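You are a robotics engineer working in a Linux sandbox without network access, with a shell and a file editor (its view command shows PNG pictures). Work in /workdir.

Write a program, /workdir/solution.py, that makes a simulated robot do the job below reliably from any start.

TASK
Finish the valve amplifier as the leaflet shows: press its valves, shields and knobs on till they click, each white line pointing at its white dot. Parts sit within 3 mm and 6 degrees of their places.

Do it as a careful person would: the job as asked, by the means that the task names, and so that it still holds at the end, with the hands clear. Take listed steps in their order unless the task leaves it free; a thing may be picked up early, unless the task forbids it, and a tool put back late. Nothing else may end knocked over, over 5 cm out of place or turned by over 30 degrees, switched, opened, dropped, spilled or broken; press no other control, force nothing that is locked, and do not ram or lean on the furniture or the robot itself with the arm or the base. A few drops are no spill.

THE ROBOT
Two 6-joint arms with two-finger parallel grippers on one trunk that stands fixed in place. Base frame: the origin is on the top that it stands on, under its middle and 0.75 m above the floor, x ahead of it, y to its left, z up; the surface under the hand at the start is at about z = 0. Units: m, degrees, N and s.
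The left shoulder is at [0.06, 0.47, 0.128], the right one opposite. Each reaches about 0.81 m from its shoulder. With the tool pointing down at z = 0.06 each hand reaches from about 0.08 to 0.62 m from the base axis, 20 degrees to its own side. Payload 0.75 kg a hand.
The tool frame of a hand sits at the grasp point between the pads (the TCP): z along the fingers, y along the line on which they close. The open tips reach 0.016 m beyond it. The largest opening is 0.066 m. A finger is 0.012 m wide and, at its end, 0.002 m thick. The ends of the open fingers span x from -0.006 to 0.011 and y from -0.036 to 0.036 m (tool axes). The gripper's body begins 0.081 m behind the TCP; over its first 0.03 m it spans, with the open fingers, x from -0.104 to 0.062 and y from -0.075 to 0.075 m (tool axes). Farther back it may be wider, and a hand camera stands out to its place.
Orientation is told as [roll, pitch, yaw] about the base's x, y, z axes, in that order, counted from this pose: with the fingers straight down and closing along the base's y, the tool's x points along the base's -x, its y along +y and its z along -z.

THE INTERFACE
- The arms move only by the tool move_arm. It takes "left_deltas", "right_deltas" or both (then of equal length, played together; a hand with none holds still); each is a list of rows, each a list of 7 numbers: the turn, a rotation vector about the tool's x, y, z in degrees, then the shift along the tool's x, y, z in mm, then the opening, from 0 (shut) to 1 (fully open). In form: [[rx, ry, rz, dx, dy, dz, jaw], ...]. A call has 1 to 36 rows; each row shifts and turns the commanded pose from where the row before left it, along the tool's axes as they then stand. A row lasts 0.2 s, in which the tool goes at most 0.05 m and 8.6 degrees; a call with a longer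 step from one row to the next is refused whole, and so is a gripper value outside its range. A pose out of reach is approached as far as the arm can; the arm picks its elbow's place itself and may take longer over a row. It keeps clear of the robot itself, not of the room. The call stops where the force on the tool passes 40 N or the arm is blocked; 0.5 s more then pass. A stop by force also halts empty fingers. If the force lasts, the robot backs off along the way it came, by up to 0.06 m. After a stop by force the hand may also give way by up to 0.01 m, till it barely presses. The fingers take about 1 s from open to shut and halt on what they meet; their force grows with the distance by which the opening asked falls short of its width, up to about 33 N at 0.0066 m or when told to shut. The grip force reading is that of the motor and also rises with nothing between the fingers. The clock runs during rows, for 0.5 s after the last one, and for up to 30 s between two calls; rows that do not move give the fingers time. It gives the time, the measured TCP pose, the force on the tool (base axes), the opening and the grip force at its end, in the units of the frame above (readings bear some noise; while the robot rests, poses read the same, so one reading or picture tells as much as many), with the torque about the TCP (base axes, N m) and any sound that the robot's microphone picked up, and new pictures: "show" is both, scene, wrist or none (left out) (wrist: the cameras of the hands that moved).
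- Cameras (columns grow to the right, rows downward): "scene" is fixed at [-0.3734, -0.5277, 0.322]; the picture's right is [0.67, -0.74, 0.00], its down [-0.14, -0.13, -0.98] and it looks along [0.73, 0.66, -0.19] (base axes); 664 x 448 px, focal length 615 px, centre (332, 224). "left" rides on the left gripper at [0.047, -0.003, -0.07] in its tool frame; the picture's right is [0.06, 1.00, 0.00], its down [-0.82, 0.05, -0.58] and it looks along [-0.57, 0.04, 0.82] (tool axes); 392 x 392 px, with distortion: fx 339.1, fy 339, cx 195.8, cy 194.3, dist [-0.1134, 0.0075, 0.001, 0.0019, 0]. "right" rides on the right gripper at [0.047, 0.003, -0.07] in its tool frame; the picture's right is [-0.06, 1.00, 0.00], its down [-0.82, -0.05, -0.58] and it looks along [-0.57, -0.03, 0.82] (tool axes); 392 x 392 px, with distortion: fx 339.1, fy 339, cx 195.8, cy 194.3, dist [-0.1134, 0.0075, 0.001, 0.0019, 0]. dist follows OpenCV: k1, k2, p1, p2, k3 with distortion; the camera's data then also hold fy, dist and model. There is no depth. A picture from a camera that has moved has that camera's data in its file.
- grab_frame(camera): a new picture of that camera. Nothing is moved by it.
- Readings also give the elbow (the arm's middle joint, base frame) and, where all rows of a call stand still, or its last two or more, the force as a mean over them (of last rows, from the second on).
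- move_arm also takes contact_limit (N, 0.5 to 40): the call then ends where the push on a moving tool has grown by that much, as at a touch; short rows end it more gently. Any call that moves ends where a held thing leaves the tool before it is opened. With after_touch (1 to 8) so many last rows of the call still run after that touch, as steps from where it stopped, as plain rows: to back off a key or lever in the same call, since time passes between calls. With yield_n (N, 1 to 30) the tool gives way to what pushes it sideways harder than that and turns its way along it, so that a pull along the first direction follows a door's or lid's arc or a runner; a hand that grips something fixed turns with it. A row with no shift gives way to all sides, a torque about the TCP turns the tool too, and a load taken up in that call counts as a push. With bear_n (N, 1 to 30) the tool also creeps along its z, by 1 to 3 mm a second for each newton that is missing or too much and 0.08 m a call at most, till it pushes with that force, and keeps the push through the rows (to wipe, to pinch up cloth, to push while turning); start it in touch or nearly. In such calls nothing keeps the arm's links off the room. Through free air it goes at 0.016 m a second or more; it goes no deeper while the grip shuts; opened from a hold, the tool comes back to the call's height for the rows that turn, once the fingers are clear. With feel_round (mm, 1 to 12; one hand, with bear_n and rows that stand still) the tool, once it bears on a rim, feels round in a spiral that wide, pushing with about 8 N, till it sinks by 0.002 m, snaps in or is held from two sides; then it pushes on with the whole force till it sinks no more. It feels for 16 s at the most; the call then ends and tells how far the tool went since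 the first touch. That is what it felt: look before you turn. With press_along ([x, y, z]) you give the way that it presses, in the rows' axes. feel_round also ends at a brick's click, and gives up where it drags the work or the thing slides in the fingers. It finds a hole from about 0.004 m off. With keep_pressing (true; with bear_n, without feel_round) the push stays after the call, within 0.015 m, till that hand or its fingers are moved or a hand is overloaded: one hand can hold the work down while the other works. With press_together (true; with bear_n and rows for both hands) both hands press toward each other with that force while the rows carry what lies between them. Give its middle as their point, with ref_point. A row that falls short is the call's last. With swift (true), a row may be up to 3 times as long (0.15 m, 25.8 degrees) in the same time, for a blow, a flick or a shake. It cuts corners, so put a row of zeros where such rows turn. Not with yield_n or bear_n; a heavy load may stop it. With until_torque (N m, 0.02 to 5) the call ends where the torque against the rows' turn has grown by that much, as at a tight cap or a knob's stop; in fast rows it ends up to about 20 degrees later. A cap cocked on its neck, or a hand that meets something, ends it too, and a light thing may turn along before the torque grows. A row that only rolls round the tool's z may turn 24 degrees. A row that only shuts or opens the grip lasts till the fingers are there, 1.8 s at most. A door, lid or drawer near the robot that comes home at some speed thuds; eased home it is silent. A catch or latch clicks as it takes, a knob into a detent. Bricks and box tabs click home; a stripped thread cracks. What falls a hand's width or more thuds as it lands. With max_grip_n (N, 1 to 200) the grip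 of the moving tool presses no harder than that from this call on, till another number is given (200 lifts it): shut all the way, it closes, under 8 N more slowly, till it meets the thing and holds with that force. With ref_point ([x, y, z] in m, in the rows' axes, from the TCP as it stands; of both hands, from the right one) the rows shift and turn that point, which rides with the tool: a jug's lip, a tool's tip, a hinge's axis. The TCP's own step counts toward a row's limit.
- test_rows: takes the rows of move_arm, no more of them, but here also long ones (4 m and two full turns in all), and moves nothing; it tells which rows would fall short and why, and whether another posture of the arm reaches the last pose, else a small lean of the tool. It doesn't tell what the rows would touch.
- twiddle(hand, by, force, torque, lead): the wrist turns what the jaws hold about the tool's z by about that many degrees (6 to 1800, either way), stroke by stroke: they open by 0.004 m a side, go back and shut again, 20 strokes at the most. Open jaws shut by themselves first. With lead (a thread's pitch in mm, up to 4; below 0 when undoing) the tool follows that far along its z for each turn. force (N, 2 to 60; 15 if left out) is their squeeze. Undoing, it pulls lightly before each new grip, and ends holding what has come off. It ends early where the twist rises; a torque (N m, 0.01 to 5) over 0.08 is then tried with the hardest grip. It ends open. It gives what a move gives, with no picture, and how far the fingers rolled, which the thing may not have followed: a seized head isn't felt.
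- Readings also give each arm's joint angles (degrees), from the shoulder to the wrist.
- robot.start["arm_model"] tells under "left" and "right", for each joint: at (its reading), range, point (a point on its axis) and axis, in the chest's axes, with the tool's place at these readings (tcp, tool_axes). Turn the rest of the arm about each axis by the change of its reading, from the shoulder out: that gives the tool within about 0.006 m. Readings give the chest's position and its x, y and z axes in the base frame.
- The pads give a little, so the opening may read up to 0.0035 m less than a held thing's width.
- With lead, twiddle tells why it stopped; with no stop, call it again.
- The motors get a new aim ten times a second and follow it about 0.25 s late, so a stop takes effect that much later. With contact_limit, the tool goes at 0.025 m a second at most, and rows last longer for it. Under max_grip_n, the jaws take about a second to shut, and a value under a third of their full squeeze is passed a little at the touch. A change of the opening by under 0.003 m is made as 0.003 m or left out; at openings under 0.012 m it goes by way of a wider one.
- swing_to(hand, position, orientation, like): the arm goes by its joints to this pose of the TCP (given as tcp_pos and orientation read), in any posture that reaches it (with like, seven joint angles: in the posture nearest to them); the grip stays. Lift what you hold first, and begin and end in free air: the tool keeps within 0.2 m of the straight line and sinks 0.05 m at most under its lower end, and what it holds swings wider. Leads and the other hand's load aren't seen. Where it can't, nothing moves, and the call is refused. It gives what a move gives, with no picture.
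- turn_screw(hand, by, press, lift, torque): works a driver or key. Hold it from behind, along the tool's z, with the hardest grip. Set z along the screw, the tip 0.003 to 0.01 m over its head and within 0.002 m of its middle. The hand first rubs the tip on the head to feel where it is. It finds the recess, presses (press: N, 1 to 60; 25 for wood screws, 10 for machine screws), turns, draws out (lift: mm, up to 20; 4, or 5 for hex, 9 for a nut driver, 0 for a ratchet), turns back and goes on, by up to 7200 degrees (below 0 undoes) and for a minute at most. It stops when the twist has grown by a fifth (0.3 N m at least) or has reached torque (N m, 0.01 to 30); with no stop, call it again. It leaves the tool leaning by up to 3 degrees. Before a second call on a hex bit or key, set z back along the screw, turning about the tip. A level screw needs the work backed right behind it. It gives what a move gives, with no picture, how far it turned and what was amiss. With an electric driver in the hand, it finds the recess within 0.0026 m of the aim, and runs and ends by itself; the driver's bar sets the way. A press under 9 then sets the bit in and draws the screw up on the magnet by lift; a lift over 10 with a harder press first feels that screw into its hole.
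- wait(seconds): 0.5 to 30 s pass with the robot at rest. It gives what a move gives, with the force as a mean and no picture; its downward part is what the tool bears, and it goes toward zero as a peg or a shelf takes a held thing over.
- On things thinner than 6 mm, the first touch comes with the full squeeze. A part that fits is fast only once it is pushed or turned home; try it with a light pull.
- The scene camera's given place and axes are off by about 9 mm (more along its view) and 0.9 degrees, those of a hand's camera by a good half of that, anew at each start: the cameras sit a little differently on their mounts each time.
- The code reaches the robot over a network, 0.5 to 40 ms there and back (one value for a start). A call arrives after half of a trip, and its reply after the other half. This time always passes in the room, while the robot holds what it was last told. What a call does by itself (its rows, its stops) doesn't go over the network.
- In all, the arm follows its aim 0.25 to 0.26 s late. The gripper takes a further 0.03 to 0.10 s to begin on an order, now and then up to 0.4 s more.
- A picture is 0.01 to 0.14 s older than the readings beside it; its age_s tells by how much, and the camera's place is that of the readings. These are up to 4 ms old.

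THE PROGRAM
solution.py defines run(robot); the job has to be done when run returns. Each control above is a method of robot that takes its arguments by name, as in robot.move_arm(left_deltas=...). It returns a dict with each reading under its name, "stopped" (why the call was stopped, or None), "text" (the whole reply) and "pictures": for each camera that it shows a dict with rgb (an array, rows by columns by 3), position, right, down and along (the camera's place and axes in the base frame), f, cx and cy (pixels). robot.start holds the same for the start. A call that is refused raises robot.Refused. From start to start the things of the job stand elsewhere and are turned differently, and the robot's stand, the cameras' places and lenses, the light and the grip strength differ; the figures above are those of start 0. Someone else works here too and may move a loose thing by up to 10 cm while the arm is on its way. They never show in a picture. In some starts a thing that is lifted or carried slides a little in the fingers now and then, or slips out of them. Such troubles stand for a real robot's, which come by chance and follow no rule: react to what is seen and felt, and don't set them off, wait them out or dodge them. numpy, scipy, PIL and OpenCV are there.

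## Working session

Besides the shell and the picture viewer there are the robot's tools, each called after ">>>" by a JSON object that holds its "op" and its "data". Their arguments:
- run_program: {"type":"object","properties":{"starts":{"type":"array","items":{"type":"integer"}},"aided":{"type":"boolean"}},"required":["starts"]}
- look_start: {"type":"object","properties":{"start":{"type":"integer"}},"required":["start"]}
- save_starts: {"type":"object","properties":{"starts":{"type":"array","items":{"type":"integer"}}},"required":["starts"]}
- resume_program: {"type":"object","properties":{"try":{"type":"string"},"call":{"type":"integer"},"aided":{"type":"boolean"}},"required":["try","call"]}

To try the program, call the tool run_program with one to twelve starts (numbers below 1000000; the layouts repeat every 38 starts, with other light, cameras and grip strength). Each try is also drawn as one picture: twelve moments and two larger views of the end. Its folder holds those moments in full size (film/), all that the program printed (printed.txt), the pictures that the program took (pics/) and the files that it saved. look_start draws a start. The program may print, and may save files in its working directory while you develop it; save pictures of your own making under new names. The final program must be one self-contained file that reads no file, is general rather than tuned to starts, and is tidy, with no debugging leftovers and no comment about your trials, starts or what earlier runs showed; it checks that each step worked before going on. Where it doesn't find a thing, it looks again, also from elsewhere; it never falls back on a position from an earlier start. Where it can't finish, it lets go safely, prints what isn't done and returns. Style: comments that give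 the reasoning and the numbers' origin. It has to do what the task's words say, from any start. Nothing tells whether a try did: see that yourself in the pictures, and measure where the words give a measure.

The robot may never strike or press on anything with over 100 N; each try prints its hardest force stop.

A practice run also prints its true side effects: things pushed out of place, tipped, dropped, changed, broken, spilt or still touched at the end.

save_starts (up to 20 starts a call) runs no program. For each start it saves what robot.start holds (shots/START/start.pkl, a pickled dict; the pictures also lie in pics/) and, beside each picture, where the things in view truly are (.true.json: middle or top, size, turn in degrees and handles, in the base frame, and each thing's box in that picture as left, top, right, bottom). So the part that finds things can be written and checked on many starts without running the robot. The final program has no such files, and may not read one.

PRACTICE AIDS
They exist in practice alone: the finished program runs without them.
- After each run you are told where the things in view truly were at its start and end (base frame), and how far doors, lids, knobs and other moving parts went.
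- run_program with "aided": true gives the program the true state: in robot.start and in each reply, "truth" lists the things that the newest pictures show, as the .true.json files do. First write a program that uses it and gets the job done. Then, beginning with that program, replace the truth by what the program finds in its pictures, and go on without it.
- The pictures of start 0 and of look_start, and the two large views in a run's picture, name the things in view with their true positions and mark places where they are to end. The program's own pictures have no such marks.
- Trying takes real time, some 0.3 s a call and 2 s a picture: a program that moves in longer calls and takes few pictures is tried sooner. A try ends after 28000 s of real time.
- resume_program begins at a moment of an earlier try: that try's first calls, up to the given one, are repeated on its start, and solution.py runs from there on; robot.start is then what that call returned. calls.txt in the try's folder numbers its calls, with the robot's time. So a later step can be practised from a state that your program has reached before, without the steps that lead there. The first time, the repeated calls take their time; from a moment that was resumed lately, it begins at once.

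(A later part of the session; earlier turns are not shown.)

```bash
cd /workdir && cat src/b_view.py
```

```text
# --------------------------------------------------------------------------- pictures

class View:
    """A hand camera's picture with the pose that it was taken from."""

    def __init__(self, arm, q, picture, width):
        self.arm, self.q, self.width = arm, q, width
        self.rgb = np.asarray(picture["rgb"], np.uint8)
        self.size = np.array(self.rgb.shape[1::-1])
        self.focal = np.array([picture["f"], picture.get("fy", picture["f"])])
        self.centre = np.array([picture["cx"], picture["cy"]])
        self.dist = np.asarray(picture.get("dist", np.zeros(5)), float)
        self.place()

    def place(self):
        self.tool = self.arm.tool(self.q)
        self.camera = self.tool @ self.arm.mount()

    def project(self, points, camera=None):
        """Pixels of points; those behind the camera or far outside its field get (-99, -99)."""
        P = (camera or self.camera).local(points)
        depth = np.maximum(P[..., 2], 1e-4)
        x, y = P[..., 0] / depth, P[..., 1] / depth
        k1, k2, p1, p2, k3 = self.dist
        r2 = x * x + y * y
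        radial = 1 + r2 * (k1 + r2 * (k2 + r2 * k3))
        uv = np.stack([x * radial + 2 * p1 * x * y + p2 * (r2 + 2 * x * x),
                       y * radial + 2 * p2 * x * y + p1 * (r2 + 2 * y * y)], -1)
        return np.where((r2 < 1.5)[..., None], uv * self.focal + self.centre, -99.0)

    def inside(self, uv, border=2):
        return np.all((uv >= border) & (uv <= self.size - 1 - border), axis=-1)

    def pixel_size(self, point):
        return max(self.camera.local(point)[2], 0.03) / self.focal[0]


def sample(image, uv):
    """Bilinear values of an image at pixels of any array shape; zero outside it."""
    flat = uv.reshape(-1, 2).astype(np.float32)
    grid = np.zeros((len(flat) // 1024 + 1, 1024, 2), np.float32)
    grid.reshape(-1, 2)[:len(flat)] = flat
    values = cv2.remap(image, grid, None, cv2.INTER_LINEAR)
    return values.reshape(-1, *image.shape[2:])[:len(flat)].reshape(uv.shape[:-1] + image.shape[2:])


def square(count, step):
    """A centred square grid of points in the plane z = 0."""
    line = (np.arange(count) - (count - 1) / 2) * step
    return np.stack([*np.meshgrid(line, line), np.zeros((count, count))], -1)


def vertex(before, at, after):
    """Where the parabola through three equally spaced values peaks, from the middle one."""
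    return np.clip((before - after) / np.minimum(2 * (before - 2 * at + after), -1e-9), -1, 1)


def aimed(arm, eye, target, roll):
    """The tool pose that puts the camera at `eye`, facing `target`, its picture's right toward `roll`."""
    along = unit(target - eye)
    down = unit(np.cross(along, heading(roll)))
    return Pose(np.stack([np.cross(down, along), down, along], -1), eye) @ arm.mount().inv()


# --------------------------------------------------------------------------- the amplifier

# The amplifier's frame lies on the table under its middle: x along the sockets, from GAIN to VOLUME,
# y toward the transformers. Its measures were triangulated from hand camera pictures.
DECK, SOCKET_TOP = 50.7 * MM, 64.5 * MM
SOCKETS = np.array([[-75, -2], [-25, -2], [26, -2], [75, -2]]) * MM
SHAFTS = np.array([[-62, -60], [0, -60], [62, -60]]) * MM
AMID_MARKS = np.array([0, -30 * MM, DECK])
SOCKET_DOT, SHAFT_DOT = heading(-90 * DEG), heading(-135 * DEG)
PATCH_STEP = 0.4 * MM


def drawn(half, shape):
    """A smooth-edged template of a shape(x, y), given in mm."""
    count = int(2 * half * MM / PATCH_STEP)
    x, y, _ = np.moveaxis(square(4 * count, PATCH_STEP / 4) / MM, -1, 0)
    return cv2.resize(shape(x, y).astype(np.float32), (count, count), interpolation=cv2.INTER_AREA)


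def socket_face(x, y):
    face = (np.hypot(x, y) < 15.5) & (np.hypot(x, y) > 4.2) & ~((np.abs(x) < 1.3) & (np.abs(y + 2.8) < 2.8))
    for pin in (np.arange(8) + 0.5) * 45 * DEG:
        face &= np.hypot(x - 8.7 * np.sin(pin), y - 8.7 * np.cos(pin)) > 1.4
    return face


def deck_marks():
    """(place, template) of the 4 socket faces, the 7 white dots and the 30 dial ticks."""
    dot = drawn(4.8, lambda x, y: np.hypot(x, y) < 3)
    marks = [(np.r_[xy, SOCKET_TOP], drawn(11.2, socket_face)) for xy in SOCKETS]
    marks += [(np.r_[xy, DECK] + 24 * MM * SOCKET_DOT, dot) for xy in SOCKETS]
    marks += [(np.r_[xy, DECK] + 18 * MM * SHAFT_DOT, dot) for xy in SHAFTS]
    for angle in np.arange(-45, 199, 27) * DEG:
        c, s, _ = heading(angle)
        tick = drawn(3.6, lambda x, y: (np.abs(x * c + y * s) < 2) & (np.abs(y * c - x * s) < 0.5))
        marks += [(np.r_[xy, DECK] + 16.26 * MM * heading(angle), tick) for xy in SHAFTS]
    return marks


MARKS = deck_marks()


def match_marks(view, amp, marks, reach):
    """Looks for deck marks within `reach` of where they should be. Gives their places and pixels.
    Correlation is normalised, so that glare on the deck does no harm."""
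    red = np.float32(view.rgb[..., 0])
    places, pixels = [], []
    for place, template in marks:
        if not view.inside(view.project(amp @ place), 5):
            continue
        grid = square(len(template) + 2 * int(reach / PATCH_STEP), PATCH_STEP)
        patch = sample(red, view.project(amp @ (place + grid)).clip(0, view.size - 1))
        blur = 0.9 * view.pixel_size(amp @ place) / PATCH_STEP
        template = cv2.GaussianBlur(template, (0, 0), blur, borderType=cv2.BORDER_REPLICATE)
        score = cv2.matchTemplate(patch, template, cv2.TM_CCOEFF_NORMED)
        row, column = np.unravel_index(score.argmax(), score.shape)
        if score.max() > 0.7 and 0 < min(row, column) and max(row, column) < len(score) - 1:
            peak = np.array([column + vertex(*score[row, column - 1:column + 2]),
                             row + vertex(*score[row - 1:row + 2, column])])
            places.append(place)
            pixels.append(view.project(amp @ (place + np.r_[(peak - (len(score) - 1) / 2) * PATCH_STEP, 0])))
    return np.reshape(places, (-1, 3)), np.reshape(pixels, (-1, 2))


def track_amp(view, amp, doubt):
    """Refines the amplifier's pose in one view, from coarse marks to fine ones. `doubt` is how far the
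    given pose may be off. Gives the pose, and the marks that agree with it."""
    step = np.zeros(6)
    spread = np.repeat([doubt / 0.25, doubt], 3)
    stages = [(22 * MM, MARKS[:4], 6), (8 * MM, MARKS[:11], 2), (3 * MM, MARKS, 0.7), (1.6 * MM, MARKS, 0.4)]
    for reach, marks, noise in stages:
        if reach > 3 * doubt and reach > 3 * MM:
            continue
        places, pixels = match_marks(view, amp.nudged(step), marks, reach)
        if len(places):
            step = least_squares(lambda s: np.r_[(view.project(amp.nudged(s) @ places) - pixels).ravel() / noise,
                                                 s / spread], step, loss="cauchy", x_scale=0.01).x
    amp = amp.nudged(step)
    good = np.linalg.norm(view.project(amp @ places) - pixels, axis=1) < 1.2
    return amp, places[good], pixels[good]


def search_amp(view):
    """Finds the amplifier anywhere in a view, by its row of four pale sockets on blue."""
    step, middle = 2 * MM, np.array([0.3, 0.05, SOCKET_TOP])
    uv = view.project(middle + square(320, step))
    pale = np.log(sample(view.rgb, uv)[..., 0] + 20.0)
    guesses = []
    grid = square(100, step)
    for yaw in np.arange(0, 360, 4) * DEG:
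        x, y, _ = np.moveaxis(grid @ turn(UP * yaw), -1, 0)
        discs = np.min([np.hypot(x - sx, y - sy) for sx, sy in SOCKETS], axis=0) < 15.5 * MM
        around = (np.abs(x) < 98 * MM) & (np.abs(y) < 24 * MM) & ~discs
        score = cv2.filter2D(pale, -1, (discs / discs.sum() - around / around.sum()).astype(np.float32))
        row, column = np.unravel_index(score.argmax(), score.shape)
        guesses.append((score.max(), *(middle[:2] + (np.array([column, row]) - 159.5) * step), yaw))
    found = [track_amp(view, flat_pose(*guess[1:]), 10 * MM) for guess in sorted(guesses, reverse=True)[:6]]
    amp, places, _ = max(found, key=lambda result: len(result[1]))
    return amp if len(places) >= 14 else None


def calibrate(arms, amp, sightings):
    """Fits the arms' errors and the amplifier's place to sightings (view, amplifier's pose as the camera
    saw it). Gives the amplifier's pose and each sighting's miss."""
    # Expected sizes of the errors, from the robot's description.
    spread = np.repeat([2 * DEG, 4 * MM, 1.5 * MM, 0.3 * DEG, 0.5 * DEG, 5 * MM], [6, 2, 1, 2, 3, 3])

    def misses(x):
        errors, wanted, out = dict(zip(arms, x[3:].reshape(len(arms), -1))), flat_pose(*x[:3]), []
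        for view, seen in sightings:
            mine = errors[view.arm]
            got = view.arm.links(view.q, mine)[2] @ view.arm.mount(mine) @ seen
            # A turn counts as the shift that it makes at 0.2 m, about the distance of view.
            out.append(np.r_[turn_of(got.R @ wanted.R.T) * 0.2, got @ (UP * DECK) - wanted @ (UP * DECK)])
        return np.array(out)

    def cost(x):
        miss = misses(x).ravel() / (0.3 * MM)
        return np.r_[miss / (1 + (miss / 2) ** 2) ** 0.25, (x[3:].reshape(len(arms), -1) / spread).ravel()]

    first = np.r_[amp.p[:2], yaw_of(amp), np.ravel([arm.errors for arm in arms])]
    x = least_squares(cost, first, x_scale=0.01, ftol=1e-3).x
    for arm, errors in zip(arms, x[3:].reshape(len(arms), -1)):
        arm.errors = errors
    for view, _ in sightings:
        view.place()
    return flat_pose(*x[:3]), np.linalg.norm(misses(x), axis=1)
```

```bash
cd /workdir && cat src/d_find.py
```

```text
# --------------------------------------------------------------------------- finding things by their outlines

FLAT_SIZE, FLAT_FOCAL = 432, 340.0
RED, BLACK, GLINT = range(3)


def ramp(x, low, high):
    return np.clip((x - low) / (high - low), 0, 1)


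def blur(image, pixels):
    return cv2.GaussianBlur(np.float32(image), (0, 0), pixels)


def slopes(image):
    return [cv2.Scharr(image, -1, *order, scale=1 / 32) for order in ((1, 0), (0, 1))]


def packed(*layers):
    """Maps are kept as whole thousandths, which halves the memory that they take."""
    return (np.dstack(layers) * 1000).astype(np.int16)


def unpacked(values):
    return values * np.float32(0.001)


class Evidence:
    """What a view says of outlines, in a picture without distortion. `edges` holds their direction at twice
    its angle, with a strength relative to the surroundings so that light and shade count alike. `cues` holds
    how red, black and glinting it is, and `depth` how far off a known thing bars the sight."""

    def __init__(self, view, screens):
        self.view, self.camera = view, view.camera
        rays = square(FLAT_SIZE, 1 / FLAT_FOCAL) + UP
        uv = view.project(rays, Pose()).astype(np.float32)
        picture = np.log(cv2.remap(view.rgb, uv, None, cv2.INTER_CUBIC, borderMode=cv2.BORDER_REPLICATE) + np.float32(20))
        smooth = blur(picture, 0.7)
        gx, gy = slopes(smooth)
        (gxx, gxy), (_, gyy) = slopes(gx), slopes(gy)
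        # With the curvature added, a thin line answers in its middle, as a step does.
        xx, yy, xy = gx * gx + gxx * gxx + gxy * gxy, gy * gy + gyy * gyy + gxy * gxy, gx * gy + gxy * (gxx + gyy)
        power, lines = (xx + yy).mean(-1), np.dstack([(xx - yy).mean(-1), 2 * xy.mean(-1)])
        # Slopes under 0.015 a pixel are grain.
        self.edges = packed(lines / (0.5 * power + blur(power, 3) + 0.015 ** 2)[..., None])

        depth = np.full((FLAT_SIZE // 3,) * 2, 9.0)
        for screen in screens:
            depth = np.minimum(depth, screen.depth(self.camera.p, rays[1::3, 1::3] @ self.camera.R.T))
        depth = cv2.resize(depth, (FLAT_SIZE,) * 2, interpolation=cv2.INTER_NEAREST) * view.inside(uv, 3)
        for sign in (1, -1):
            corners = np.array([[(x, sign * (view.width / 2 + y), z) for x in (least, most) for y in (inner, outer)]
                                for z, least, most, inner, outer in FINGER[2:]])
            for piece in zip(corners, corners[1:]):
                hull = cv2.convexHull(self.pixels(view.tool @ np.vstack(piece)).astype(np.int32))
                cv2.fillConvexPoly(depth, hull, 0)
                cv2.polylines(depth, [hull], True, 0, 8)
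        self.depth = packed(depth)

        # Pins, mica and the chrome cap glint: they have strong edges in more than one direction.
        glint = np.sqrt(np.maximum(blur(power, 4) - np.linalg.norm(blur(lines, 4), axis=-1), 0) / 2)
        light = smooth.max(-1)
        self.cues = packed(ramp(smooth[..., 0] - smooth[..., 1], 0.35, 0.7),
                           ramp(np.percentile(light[depth > 0], 70) - light, 0.3, 0.8), ramp(glint, 0.025, 0.065))
        # Green and blue tell white from the red base as well as from the black one.
        self.white = packed(picture[..., 1:].mean(-1))[..., 0]

    def pixels(self, points):
        P = self.camera.local(points)
        return P[..., :2] / np.maximum(P[..., 2:], 1e-3) * FLAT_FOCAL + (FLAT_SIZE - 1) / 2

    def at(self, layers, points):
        return unpacked(sample(layers, self.pixels(points)))

    def shows(self, points, depth=None):
        free = self.at((self.depth if depth is None else depth)[..., 0], points)
        return free > np.abs(self.camera.local(points)[..., 2] - 3 * MM)

    def uncovered(self, others):
        """Where in the picture there is none of the other parts."""
        free = np.ones(self.white.shape, np.uint8)
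        for part in others:
            if self.camera.local(part.pose.p)[2] > part.kind.length:
                cv2.fillConvexPoly(free, cv2.convexHull(self.pixels(part.pose @ part.kind.skin).astype(np.int32)), 0)
        return cv2.erode(free, None)[..., None]

    def widened(self, pixels, others, with_cues=True):
        """Edges with depth, and cues. They are spread out, for poses that are still some pixels off, and lack
        what other parts account for."""
        free = self.uncovered(others)
        edges = self.edges * free
        if pixels > 0.5:
            edges = blur(edges, pixels) * np.float32(np.hypot(1, pixels / 1.1))
            edges /= np.maximum(unpacked(cv2.magnitude(*cv2.split(edges))), 1)[..., None]
        cues = blur(self.cues * free, max(pixels, 1)).astype(np.int16) if with_cues else None
        return np.dstack([edges.astype(np.int16), self.depth]), cues


def pieces(corners, length=4.5):
    """Cuts a line through corners (mm) into pieces of about a length."""
    corners = np.asarray(corners, float)
    runs = [along(a, b, 2 + int(np.linalg.norm(b - a) / length)) for a, b in zip(corners, corners[1:])]
    return np.vstack([np.stack([run[:-1], run[1:]], 1) for run in runs])


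def ring(x, y, z, radius):
    angles = np.linspace(0, 2 * np.pi, 1 + 2 * max(4, int(0.7 * radius)))
    return pieces(np.c_[x + radius * np.cos(angles), y + radius * np.sin(angles), z + 0 * angles], 99)


def oblong(x, y, z):
    return pieces([(-x, -y, z), (x, -y, z), (x, y, z), (-x, y, z), (-x, -y, z)], 6)


class Shape:
    """An outline that can be laid over pictures. Its pose is a middle and a direction: for the things that
    lie flat on the table that of their x axis. `strength` is how well each piece shows as a rule."""

    free, spots = np.array([1, 1, 0]), ()

    def __init__(self, lines, strength=0.7):
        self.lines, self.strength = lines * MM, np.full(len(lines), strength, np.float32)
        self.lever = np.linalg.norm(self.lines, axis=-1).mean()
        # The pieces' weights for each 5 degrees of the eye's elevation.
        self.weights = np.tile(self.strength, (37, 1))

    def frames(self, directions, to_eye):
        up = np.broadcast_to(UP, directions.shape)
        return np.stack([directions, np.cross(up, directions), up], -1)

    def score(self, camera, maps, middles, directions, stride):
        """For each pose: the length of outline, in pixels, that a view bears out less half of what it should,
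        and the length that it can see. Rough poses are tried with every few pieces, and more leniently."""
        to_eye = unit(camera.p - middles)
        frames = self.frames(directions, to_eye)
        elevation = np.arcsin(np.sum(frames[..., 2] * to_eye, -1).clip(-1, 1)) / DEG
        seen_as = np.concatenate([camera.R.T @ frames, camera.local(middles)[..., None]], -1).astype(np.float32)

        def project(points):
            x, y, z = seen_as.transpose(1, 0, 2) @ np.c_[points, np.ones(len(points))].T.astype(np.float32)
            z = np.maximum(z, 10 * MM)
            return x / z * FLAT_FOCAL + (FLAT_SIZE - 1) / 2, y / z * FLAT_FOCAL + (FLAT_SIZE - 1) / 2, z

        def read(layers, u, v):
            return [unpacked(layer) for layer in cv2.split(cv2.remap(layers, u, v, cv2.INTER_LINEAR))]

        (u0, v0, z), (u1, v1, _) = project(self.lines[::stride, 0]), project(self.lines[::stride, 1])
        du, dv = u1 - u0, v1 - v0
        straight, slanted, depth = read(maps[0], (u0 + u1) / 2, (v0 + v1) / 2)
        length = np.sqrt(du * du + dv * dv) + 1e-6
        edge = np.maximum((straight * (dv * dv - du * du) - 2 * slanted * du * dv) / (length * length), -0.3)
        weight = self.weights[np.round(elevation / 5).astype(int) + 18, ::stride] * length * (depth > z - 5 * MM)
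        gain = stride * np.sum(weight * (edge - self.strength[::stride] / (1 + stride)), 1)
        seen = stride * weight.sum(1)
        if len(self.spots):
            cue, worth, steepest = self.spots[:, 3:].T
            u, v, z = project(self.spots[:, :3])
            weight = worth * MM * FLAT_FOCAL / z * (read(maps[0], u, v)[2] > z - 5 * MM) * (elevation[:, None] < steepest)
            gain += np.sum(weight * (np.choose(cue.astype(int), read(maps[1], u, v)) - 0.55), 1)
            seen += weight.sum(1)
        return gain, seen


class Kind(Shape):
    """A kind of part: a solid of revolution, given in mm from its foot. Its direction is that of its axis, and
    its outline's x faces the eye.
    body: cylinders (from height, to height, radius) that the hand has to respect
    holds: where it may be pinched (from height, to height, cost)
    opaque: frusta (height, radius, height, radius) that hide what lies behind them
    flanks: frusta with a strength
    rims: (height, radius, strength)
    grain: (from height, to height, radius, strength) where shading and highlights run along the axis
    spots: (x, y, height, cue, worth in mm of outline, greatest elevation from which it shows)
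    line: the white line's ends (radius, height, radius, height) and its width"""

    free = np.ones(3)

    def __init__(self, name, wanted, body, holds, opaque, flanks, rims, grain, spots=(), line=None):
        length = body[-1][1]
        self.name, self.wanted, self.holds = name, wanted, holds
        self.length, self.radius = length * MM, max(radius for _, _, radius in body) * MM
        self.body = np.array(body) - [length / 2, length / 2, 0]
        self.skin = np.vstack([ring(0, 0, h, r)[:, 0] for low, high, r in self.body
                               for h in np.linspace(low, high, 2 + int((high - low) / 10))]) * MM
        groups = [(pieces([(0, sign * r0, h0), (0, sign * r1, h1)]), strength)
                  for h0, r0, h1, r1, strength in flanks for sign in (1, -1)]
        groups += [(ring(0, 0, h, r), strength) for h, r, strength in rims]
        low, high, radius, strength = grain
        groups += [(pieces(radius * heading(angle * DEG) + np.outer([low, high], UP), 9), strength)
                   for angle in (-42, -13, 13, 42)]
        lines = np.vstack([group for group, _ in groups])
        super().__init__(lines - UP * length / 2, [strength for group, strength in groups for _ in group])
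        self.spots = np.array([(x * MM, y * MM, (h - length / 2) * MM, *rest) for x, y, h, *rest in spots])
        if line:
            r0, h0, r1, h1, width = np.array(line) * MM
            self.line, self.line_width = along(EX * r0 + UP * h0, EX * r1 + UP * h1, 10) - UP * self.length / 2, width
            self.line_faces = UP if h0 == h1 else EX
        _, slope, rise = unit(lines[:, 1] - lines[:, 0]).T
        for weights, elevation in zip(self.weights, np.arange(-90, 91, 5) * DEG):
            sight = np.array([np.cos(elevation), 0, np.sin(elevation)])
            x, y, z = np.moveaxis(lines[:, :1] + np.arange(1, length)[:, None] * sight, -1, 0)
            for h0, r0, h1, r1 in opaque:
                inside = (z > h0 + 0.5) & (z < h1 - 0.5) & (np.hypot(x, y) < np.interp(z, (h0, h1), (r0, r1)) - 0.7)
                weights[inside.any(1)] = 0
            # A cone's flank is its outline only when seen from the side, and the same goes for the grain.
            weights[(rise > 0.1) & (np.abs(slope * sight[2]) > 0.3)] = 0
            weights[(rise > 0.1) & (lines[:, 0, 0] * abs(sight[2]) > 0.75 * lines[:, 0, 0])] = 0

    def frames(self, directions, to_eye):
        across = unit(np.cross(directions, to_eye))
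        return np.stack([np.cross(across, directions), across, directions], -1)


def valve(name, length, base, mica, colour, worth):
    """From the foot up: spigot and pins, the base, glass with two mica discs, and a chrome cap."""
    socle, cone = (13, 14.9, base, 14.9), (length - 9.6, 12.5, length, 3.9)
    return Kind(name, 2,
                body=[(0, 13, 4), (13, base, 14.7), (base, length - 8, 13.8), (length - 8, length - 4, 8.5),
                      (length - 4, length, 4)],
                holds=[(base + 5, length - 14, 0), (16, base - 3, 0.5), (4, 9, 6)],
                opaque=[(0, 4, 13, 4), socle, (mica, 5, length - 20, 5), (length - 16, 11.5, *cone[:2]), cone],
                flanks=[(*socle, 0.8), (2, 9.4, 11, 9.4, 0.5), (2, 3.5, 11, 3.5, 0.5),
                        (base + 2, 14.1, length - 10, 14.1, 0.4), (*cone, 0.3)],
                rims=[(13.5, 14.7, 0.65), (base, 14.9, 0.5), (mica, 12.2, 0.75), (length - 21, 12.1, 0.4),
                      (length - 16.3, 12.6, 0.45), (*cone[:2], 0.4), (*cone[2:], 0.35)],
                grain=(mica + 3, length - 23, 14, 0.36),
                spots=[(0, 0, length - 13, GLINT, 25, 91), (0, 0, 7, GLINT, 25, 30), (0, 0, mica - 2, GLINT, 12, 50)]
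                + [(x, y, (13 + base) / 2, colour, worth, 68) for x, y in ((14, 0), (11, -9), (11, 9))],
                line=(15, 16, 15, base - 3, 3.1))


# All measures below were taken from hand camera pictures of the things in known places.
SHORT, TALL = VALVES = valve("short valve", 69, 30.3, 38.4, RED, 18), valve("tall valve", 95, 33.3, 42, BLACK, 3)
SHIELD = Kind("shield", 2, body=[(0, 76, 18.2)], holds=[(20, 64, 0)], opaque=[(0, 18, 76, 18)],
              flanks=[(2, 18, 74, 18, 0.85)], rims=[(0.3, 18.1, 0.7), (76, 16.9, 0.7), (76, 8.7, 0.7)],
              grain=(6, 70, 18, 0.36))
KNOB = Kind("knob", 3, body=[(0, 2.6, 11.7), (2.6, 18, 10.3)], holds=[(8, 12, 0)],
            opaque=[(0, 11.8, 2.6, 11.8), (0, 10.3, 17.5, 10.3)],
            flanks=[(0, 11.9, 2.6, 11.9, 0.7), (4, 10.4, 17, 10.4, 0.8)],
            rims=[(0.3, 11.9, 0.7), (17.8, 10.1, 0.6)], grain=(5.5, 15, 10.3, 0.36),
            spots=[(0, 0, 9, BLACK, 12, 91), (0, -6, 9, BLACK, 10, 91), (0, 6, 9, BLACK, 10, 91)],
            line=(1.5, 18, 9, 18, 2.6))

FOAM_TOP = 23.5 * MM
HOLES = np.array([(x, y) for x in (-31, 31) for y in (-35, 35)]) * MM
VALVE_BOARD = Shape(np.vstack([oblong(56, 65.5, 23), oblong(62.5, 72.5, 8)] + [ring(*hole / MM, 23, 5.5) for hole in HOLES]))
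KNOB_BOARD = Shape(oblong(65, 80, 8))
# The amplifier's deck, its wooden cheeks and the tops of its transformers.
AMPLIFIER = Shape(np.vstack([oblong(100, 90, 50.7), oblong(111, 92, 52)] + [oblong(33, 20, 102) + (x, 63, 0) for x in (-52, 52)]))
# The leaflet's edge and the frames of its pictures, as (across, up the sheet); it leans back by 30 degrees.
LEAFLET = Shape(np.vstack([pieces([(u, w / 2 - 98, w * 0.866) for u, w in line], 14) for line in (
    [(-210, 7), (210, 7), (210, 305), (-210, 305), (-210, 7)], [(-201, 145), (201, 145)],
    [(-201, 13), (201, 13), (201, 275), (-201, 275), (-201, 13)], [(-100.5, 13), (-100.5, 275)])]), 0.5)


def total_score(shape, evidences, maps, middles, directions, stride=1):
    gain, seen = np.zeros((2, len(middles)))
    for evidence, picture in zip(evidences, maps):
        x, y, z = evidence.camera.local(middles).T
        near = np.flatnonzero(np.maximum(np.abs(x), np.abs(y)) < 0.6 * z + 1.5 * shape.lever)
        for chunk in np.array_split(near, len(near) // 700 + 1) if len(near) else []:
            more = shape.score(evidence.camera, picture, middles[chunk], directions[chunk], stride)
            gain[chunk] += more[0]
            seen[chunk] += more[1]
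    return gain, seen


def distinct(gain, middles, directions, lever, apart, count):
    """The indices of the best poses that are not the same pose over again."""
    keys, kept = np.c_[middles, directions * lever], []
    left = np.argsort(-gain)[:200 * count]
    while len(left) and len(kept) < count:
        kept.append(left[0])
        left = left[np.sum((keys[left] - keys[left[0]]) ** 2, axis=1) > apart ** 2]
    return kept


def fit(shape, evidences, middles, directions, doubt, rng, count, others=()):
    """Climbs from rough poses, each within `doubt` of the truth if it is the right one, by random steps on
    ever sharper edges, and drops the poorer ones on the way. Gives (gain, seen, middle, direction), best first."""
    while True:
        maps = [e.widened(0.55 * doubt * FLAT_FOCAL / max(e.camera.p[2] - middles[0, 2], 0.15), others, len(shape.spots))
                for e in evidences]
        stride = 3 if doubt > 3 * MM else 2 if doubt > 1.5 * MM else 1
        gain, seen = total_score(shape, evidences, maps, middles, directions, stride)
        kept = distinct(gain, middles, directions, shape.lever, 1.5 * doubt + 2 * MM, count)
        middles, directions, each = middles[kept], directions[kept], np.arange(len(kept))
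        if doubt < 0.2 * MM:
            return list(zip(gain[kept], seen[kept], middles, directions))
        tries = int(np.clip(1000 / len(kept), 16, 120))
        for size in doubt * np.array([0.6, 0.45, 0.3]):
            steps = rng.normal(0, size, (2, len(kept), tries, 3)) * shape.free
            steps[:, :, 0] = 0
            moved, turned = middles[:, None] + steps[0], unit(directions[:, None] + steps[1] / shape.lever)
            gain, _ = total_score(shape, evidences, maps, moved.reshape(-1, 3), turned.reshape(-1, 3), stride)
            best = gain.reshape(len(kept), tries).argmax(1)
            middles, directions = moved[each, best], turned[each, best]
        doubt, count, maps = doubt / 2, max(count // 2, min(count, 4)), None


def find_flat(shape, evidences, low, high, yaws, rng):
    """The pose of a thing that lies flat somewhere between two corners, or None."""
    count = int(np.prod(np.subtract(high, low)) * np.ptp(yaws) * shape.lever / (7 * MM) ** 3)
    middles = np.c_[rng.uniform(low, high, (count, 2)), np.zeros(count)]
    gain, seen, middle, direction = fit(shape, evidences, middles, heading(rng.uniform(*yaws, count)), 6 * MM, rng, 60)[0]
    return Pose(axes_from(UP, direction), middle) if gain > 0.07 * max(seen, 500) else None


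class Part:
    """A loose or fitted part. Its pose lies at its middle, z along its axis and, once `lined`, x toward its
    white line. `quality` tells how well the pictures bear that out; `fitted` is the step that it has fulfilled."""

    def __init__(self, kind, middle, axis):
        self.kind, self.pose = kind, Pose(axes_from(axis, EX), middle)
        self.lined, self.fitted, self.quality = False, None, 0.0

    def solid(self):
        return Stack(self.pose, self.kind.body)

    def upright(self):
        return self.pose.R[2, 2] > np.cos(12 * DEG)

    def rests(self, scene):
        """Whether it touches something without being inside it. A spigot may be in a hole, a knob on a shaft."""
        points = np.vstack([self.kind.skin, -UP * self.kind.length / 2])
        gaps = room(scene.solids(self), self.pose @ points, 10 * MM)
        return gaps.min() < 4 * MM and gaps[np.hypot(*points[:, :2].T) > 5 * MM].min() > -5 * MM


def resting_poses(kind, evidences, scene, low, high, rng):
    """Random poses in which a part might lie, stand or lean between two corners, whose heights are those
    of the ground. Its first spot is put only where the views agree on that spot's cue."""
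    ahead = kind.spots[0, 2] if len(kind.spots) else 0
    least, most = np.add(low, UP * 6 * MM), np.add(high, UP * (kind.length / 2 + ahead + 5 * MM))
    places = rng.uniform(least, most, (int(np.prod(most - least) / (4.5 * MM) ** 3), 3))
    if len(kind.spots):
        cue, shown = np.zeros((2, len(places)))
        for evidence in evidences:
            layer = (evidence.cues * evidence.uncovered(scene.parts))[..., int(kind.spots[0, 3])]
            shows = evidence.shows(places)
            cue += shows * evidence.at(blur(layer, 3), places)
            shown += shows
        places = places[np.argsort((0.5 - cue) / (shown + 1))[:3000]]
    places = places[room(scene.solids(), places) > 0.5 * kind.radius]
    count = 150000 if len(kind.spots) else 300000
    mode = rng.choice(3, count, p=[0.5, 0.1, 0.4])
    rise = np.choose(mode, [rng.normal(0, 0.06, count), rng.choice([1, 1, -1], count), rng.uniform(-0.4, 1, count)])
    level = np.sqrt(1 - rise ** 2)
    directions = heading(rng.uniform(0, 2 * np.pi, count)) * level[:, None] + rise[:, None] * UP
    middles = rng.choice(places, count) + rng.normal(0, 1.5 * MM, (count, 3)) - ahead * directions
    lowest = middles[:, 2] - np.abs(rise) * kind.length / 2 - level * kind.radius
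    kept = (lowest > low[2] - 8 * MM) & (lowest < high[2] + 5 * MM)
    return middles[kept], directions[kept]


def find_parts(kinds, evidences, scene, low, high, rng):
    """Adds missing parts to the scene, the surest first, since each then accounts for what it covers."""
    while set(kinds) & set(scene.missing()):
        known, pool = len(scene.parts), []
        for kind in kinds:
            if kind in scene.missing():
                poses = resting_poses(kind, evidences, scene, low, high, rng)
                pool += [Part(kind, *found[2:]) for found in fit(kind, evidences, *poses, 5 * MM, rng, 400, scene.parts)]
        while True:
            maps = [evidence.widened(0, scene.parts) for evidence in evidences]
            scores = [(*np.ravel(total_score(part.kind, evidences, maps, part.pose.p[None], part.pose.R[None, :, 2])), part)
                      for part in pool if part.kind in scene.missing() and part.rests(scene)]
            gain, seen, part = max(scores, key=lambda score: score[0], default=(0, 1, None))
            if gain < max(40, 0.04 * seen):
                break
            part.quality = gain / seen
            scene.parts.append(part)
        if len(scene.parts) == known:
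            break


def aligned(kind, pose, evidence, reach, others=()):
    """The pose shifted across the line of sight so that it suits one view best, and how well it then does."""
    for step, pixels in ((reach / 8, 1), (reach / 40, 0)):
        middles = pose.p + square(17, step).reshape(-1, 3) @ axes_from(pose.p - evidence.camera.p, EX).T
        directions = np.tile(pose.R[:, 2], (len(middles), 1))
        gain, seen = total_score(kind, [evidence], [evidence.widened(pixels, others)], middles, directions)
        best = np.argmax(gain - np.linalg.norm(middles - pose.p, axis=1) / MM)
        pose = Pose(pose.R, middles[best])
    return pose, gain[best] / (seen[best] + 30)


def line_contrast(kind, pose, evidence, angles, offset=0.0, others=()):
    """For the white line turned to each angle about the pose's z: how well a view shows both of its edges,
    and the share of it that is in sight."""
    axes = pose.R @ turns(UP, angles)
    middles, across = pose.p + np.einsum("aij,kj->aki", axes, kind.line + EY * offset), axes[:, None, :, 1]
    sight = unit(evidence.camera.p - middles)
    shows = evidence.shows(middles, evidence.depth * evidence.uncovered(others))
    shows &= np.sum(sight * (axes @ kind.line_faces)[:, None], -1) > 0.12
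    shows &= np.abs(np.sum(sight * across, -1)) < 0.8
    blurred = 1.2 * evidence.view.pixel_size(pose.p)
    steps = [evidence.at(evidence.white, middles + side * across * (kind.line_width / 2 - blurred))
             - evidence.at(evidence.white, middles + side * across * (kind.line_width / 2 + blurred)) for side in (1, -1)]
    contrast = np.sqrt(np.sqrt(np.maximum(steps[0], 0) * np.maximum(steps[1], 0)))
    return (contrast * shows).sum(1) / np.maximum(shows.sum(1), 3), shows.mean(1)


def summit(angles, values):
    """The middle of the highest peak."""
    offsets = wrapped(angles - angles[values.argmax()])
    weights = np.maximum(values - 0.8 * values.max(), 1e-9) * (np.abs(offsets) < 15 * DEG)
    return angles[values.argmax()] + weights @ offsets / weights.sum()


def find_line(kind, pose, evidences, others):
    """Looks all round a part for its white line, which unlike a highlight stays put from view to view.
    Gives the line's angle about the pose's z, and by how much it outdoes anything else."""
    angles, total, views = np.arange(360) * DEG, 0, 0
    for evidence in evidences:
        contrast, share = line_contrast(kind, aligned(kind, pose, evidence, 1.5 * MM, others)[0], evidence, angles, 0, others)
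        total, views = total + contrast * np.minimum(2 * share, 1), views + np.minimum(2 * share, 1)
    clarity = total / (views + 0.5)
    return summit(angles, clarity), clarity.max() - np.roll(clarity, -clarity.argmax())[25:-25].max()


def line_turn(kind, pose, evidence, others=()):
    """By how much a part's line is turned from the pose's x in one close view, and how well it shows.
    A knob's line tells that by its own direction, wherever its middle may be."""
    angles = np.arange(-32, 32.1, 0.5) * DEG
    offsets = np.arange(-2, 2.1, 0.1) * MM if kind is KNOB else [0]
    contrast = np.max([line_contrast(kind, pose, evidence, angles, offset, others)[0] for offset in offsets], 0)
    return summit(angles, contrast ** 4), contrast.max()


def slide_between(kind, held, before, after, rng):
    """How a part has slid between the pads from one picture to another, in the tool frame; None if it hasn't.
    The camera rides with the part, so the part's edges stay on the same pixels unless it slides."""
    strong = (before.depth[::2, ::2, 0] > 0) & (np.linalg.norm(unpacked(before.edges[::2, ::2]), axis=-1) > 0.35)
    rays = (square(FLAT_SIZE, 1 / FLAT_FOCAL) + UP)[::2, ::2][strong]
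    # Each edge is taken to lie where its ray has gone 4 mm into the part, or else as deep as it goes.
    points = before.view.arm.mount() @ (rays[:, None] * np.arange(40, 190, 3)[:, None] * MM)
    gaps = np.maximum(Stack(held, kind.body).distance(points), -4 * MM)
    own = np.flatnonzero(gaps.min(1) < 0.7 * MM)
    if len(own) < 50:
        return None
    own = own[::len(own) // 900 + 1]
    points, edges = points[own, gaps[own].argmin(1)], unpacked(before.edges[::2, ::2][strong][own])

    # One picture hardly tells depth, so slides downward, as that was then or is now, count as the likeliest.
    ways = np.array([5 * before.view.tool.R[2], 5 * after.view.tool.R[2], 1.2 * EX, 1.2 * UP]) * [MM, 0, MM]
    axis = held.R[:, 2]
    pinch = held.p + axis * np.clip((UP * 9 * MM - held.p) @ axis, -kind.length / 2, kind.length / 2)
    best = np.zeros((1, 5))
    for pixels, size in ((4, 1.2), (2.5, 0.5), (1.5, 0.2), (0.8, 0.08)):
        tried = np.vstack([np.zeros(5), best, rng.choice(best, 1500) + rng.normal(0, size, (1500, 5))])
        R = turns(EY, tried[:, 4] * 8 * DEG)
        slides = Pose(R, pinch - R @ pinch + tried[:, :4] @ ways)
        found = after.at(after.widened(pixels, (), False)[0], placed(after.view.tool @ slides, points))
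        match = np.mean(np.sum(found[..., :2] * edges, -1) * (found[..., 2] > 0), 1)
        order = np.argsort(0.02 * np.linalg.norm(tried, axis=1) - match)
        best = tried[order[:30]]
    # A part that is where it was matches by 0.2 to 0.4.
    return slides[order[0]] if match[order[0]] > max(1.3 * match[0], 0.13) else None


def refit(part, evidences, others, rng):
    """Fits a part anew, either way round, and looks for its line. True if the views leave no doubt."""
    kind = part.kind

    def near(middle, axis, spread):
        middles = middle + rng.normal(0, spread, (2000, 3))
        directions = unit(axis + rng.normal(0, 2 * spread / kind.lever, (2000, 3)))
        return fit(kind, evidences, middles, directions, 3 * MM, rng, 24, others)[0]

    first = near(part.pose.p, part.pose.R[:, 2], 4 * MM)
    (gain, seen, middle, axis), (second, *_) = sorted([first, near(first[2], -first[3], 2 * MM)], key=lambda found: -found[0])
    # What nearly stands does stand: at a slant it would fall.
    part.pose, part.quality = Pose(axes_from(UP if axis[2] > np.cos(6 * DEG) else axis, EX), middle), gain / (seen + 100)
    part.margin, part.line = gain - second, None  # DEV
    if kind is SHIELD or not part.upright():
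        return gain - second > 40
    angle, clarity = find_line(kind, part.pose, evidences, others)
    part.line = angle, clarity  # DEV
    part.pose, part.lined = part.pose @ Pose(turn(UP * angle)), clarity > 0.2
    return part.lined
```

```bash
cd /workdir && cp -r src src_035 && cat lg.py && cat t35.py && cat an.py && grep -n "168\. *231\|SETBACK" runs/035_start2/log.txt | head -20
```

```text
exec(open('dat.py').read())
KN={k.name:k for k in SH.values()}
def logs(run): return {int(f.split('start')[1].split('/')[0]):f for f in sorted(glob.glob('runs/%03d_start*/log.pkl'%run))}
def log(f):
    D=pickle.load(open(f,'rb'));arms=aload(D['arms']);sc=Scene(arms.values());P=lambda x:x and Pose(*x)
    sc.amp=P(D['amp']);sc.valve_board,sc.knob_board,sc.leaflet=map(P,D['flats']);sc.clutter=[];G=P(D['G']);V=[]
    for n,d in enumerate(D['V']):
        v=View(arms[d['side']],d['q'],dict(d['pic'],rgb=cv2.imdecode(d['pic']['jpg'],1)),d['width']);v.n=n+1;v.tag=d['tag'];v.kind=KN.get(d['part']);v.held=P(d['held']);v.truth=d['truth'];v.G=G
        v.parts=[]
        for k,R,p in d['parts']: q=Part(KN[k],p,R[:,2]);q.pose=Pose(R,p);v.parts.append(q)
        V.append(v)
    return arms,sc,V
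def draw(v,kind,pose,sc=1):
    im=cv2.resize(np.clip(255*(v.rgb/255)**.7,0,255).astype(np.uint8),None,fx=sc,fy=sc,interpolation=cv2.INTER_CUBIC);eye=unit(v.camera.p-pose.p);F=kind.frames(pose.R[None,:,2],eye[None])[0]
    k=int(round(np.arcsin(np.clip(F[:,2]@eye,-1,1))/(5*DEG)))+18;uv=(v.project(kind.lines.mean(1)@F.T+pose.p)+.5)*sc-.5
    for w,l in zip(kind.weights[k],uv):
        if w: cv2.circle(im,tuple((l*16).astype(int)),20,(0,255,0),-1,cv2.LINE_AA,4)
    if kind is not SHIELD:
        for l in (v.project(pose@kind.line[::2])+.5)*sc-.5: cv2.circle(im,tuple((l*16).astype(int)),20,(0,120,255),-1,cv2.LINE_AA,4)
    cv2.putText(im,str(v.n),(4,14),0,.5,(255,255,0),1);return im
def tr(v,kind,pose):
    T=[t for t in v.truth if SH.get(t['name']) is kind]
    if not T: return None
    t=min(T,key=lambda t:np.linalg.norm(v.G@np.array(t['centre'])-pose.p));return v.G@np.array(t['centre']),t['tilt'],yaw_of(v.G)+(t['yaw']-(135 if kind is KNOB else 90))*DEG
exec(open('lg.py').read())
import sys
np.set_printoptions(precision=1,suppress=True,linewidth=200)
f=logs(int(sys.argv[1]))[int(sys.argv[2])];arms,sc,V=log(f);D=pickle.load(open(f,'rb'));t0,t1=map(float,sys.argv[3:5])
for m in D['M']:
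    if t0<=m['t1']<=t1:
        a=arms[m['side']];T=a.tool(m['q1']);g=a.tool(m['path'][-1]);o=[]
        for nm,S in [('foot',sc.robot[1+SIDES.index(a.side)]),('trunk',sc.robot[0])]+[('b%d'%i,b) for i,b in enumerate(sc.boxes())]:
            B=hand_balls(m['w']);d=S.distance(g@B[:,:3])-B[:,3];k=d.argmin()
            if d[k]<.012: o.append('%s %.1f@%s'%(nm,d[k]/MM,(B[k,:3]/MM).round()))
        print('%.0f'%m['t1'],m['who'],m['who2'],m['ok'],'goal',g.p/MM,'miss',(T.p-g.p)/MM,'F',m['F'],'own%.0f'%(own_room(a,m['path'][-1],g)/MM),*o)
print('z',g.R[:,2],'x',g.R[:,0],'y',g.R[:,1],a.shoulder)
# compact anomalies: an.py run [starts]
import sys,glob,re
run=int(sys.argv[1]);want=list(map(int,sys.argv[2:]))
for f in sorted(glob.glob('runs/%03d_start*/log.txt'%run),key=lambda f:int(f.split('start')[1].split('/')[0])):
    s=int(f.split('start')[1].split('/')[0])
    if want and s not in want: continue
    L=open(f).read().split('\n');keep=set()
    for i,l in enumerate(L):
        if re.search('SETBACK|Traceback|Error',l):
            j=max([k for k in range(i) if ' plan ' in L[k]] or [i]);keep|={j,i-1,i} if 'not where' not in l else {i-1,i}
        if re.search('STOP|HEARD|MOVED|AMP SHIFT|UNSEEN|MISSING|search|NONE|END',l): keep.add(i)
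        m=re.search(r'plan .* c([\d.]+) r(-?[\d.]+)',l)
        if m and (float(m[1])>16 or float(m[2])<1.5): keep.add(i)
        m=re.search(r'knob miss (-?[\d.]+)',l)
        if m and abs(float(m[1]))>2.5: keep.add(i)
        if len(re.findall(r' -?\d+:-?[\d.]+',l))>(14 if ' 66:' in l else 6): keep.add(i)
        m=re.search(r'  put .* y(-?[\d.]+)',l)
        if m and abs(float(m[1]))>3.2: keep.add(i)
    print('== start',s,'moves',sum(' put ' in l for l in L),'slid',sum('SLID' in l for l in L))
    for i in sorted(keep): print(L[i][:330])
30: 818 114 SETBACK a short valve is not where it was
136:2653 344 plan knob right c17.4 r3.2 h11 b12 p-55 roll211 g5.0 > UP [168. 231.   9.] cpu 339
156:2963 375 SETBACK the fingers met something beside a knob
174:3206 406 SETBACK a knob is not where it was
184:3696 505 SETBACK a knob is not where it was
197:4371 637 SETBACK a knob is not where it was
```

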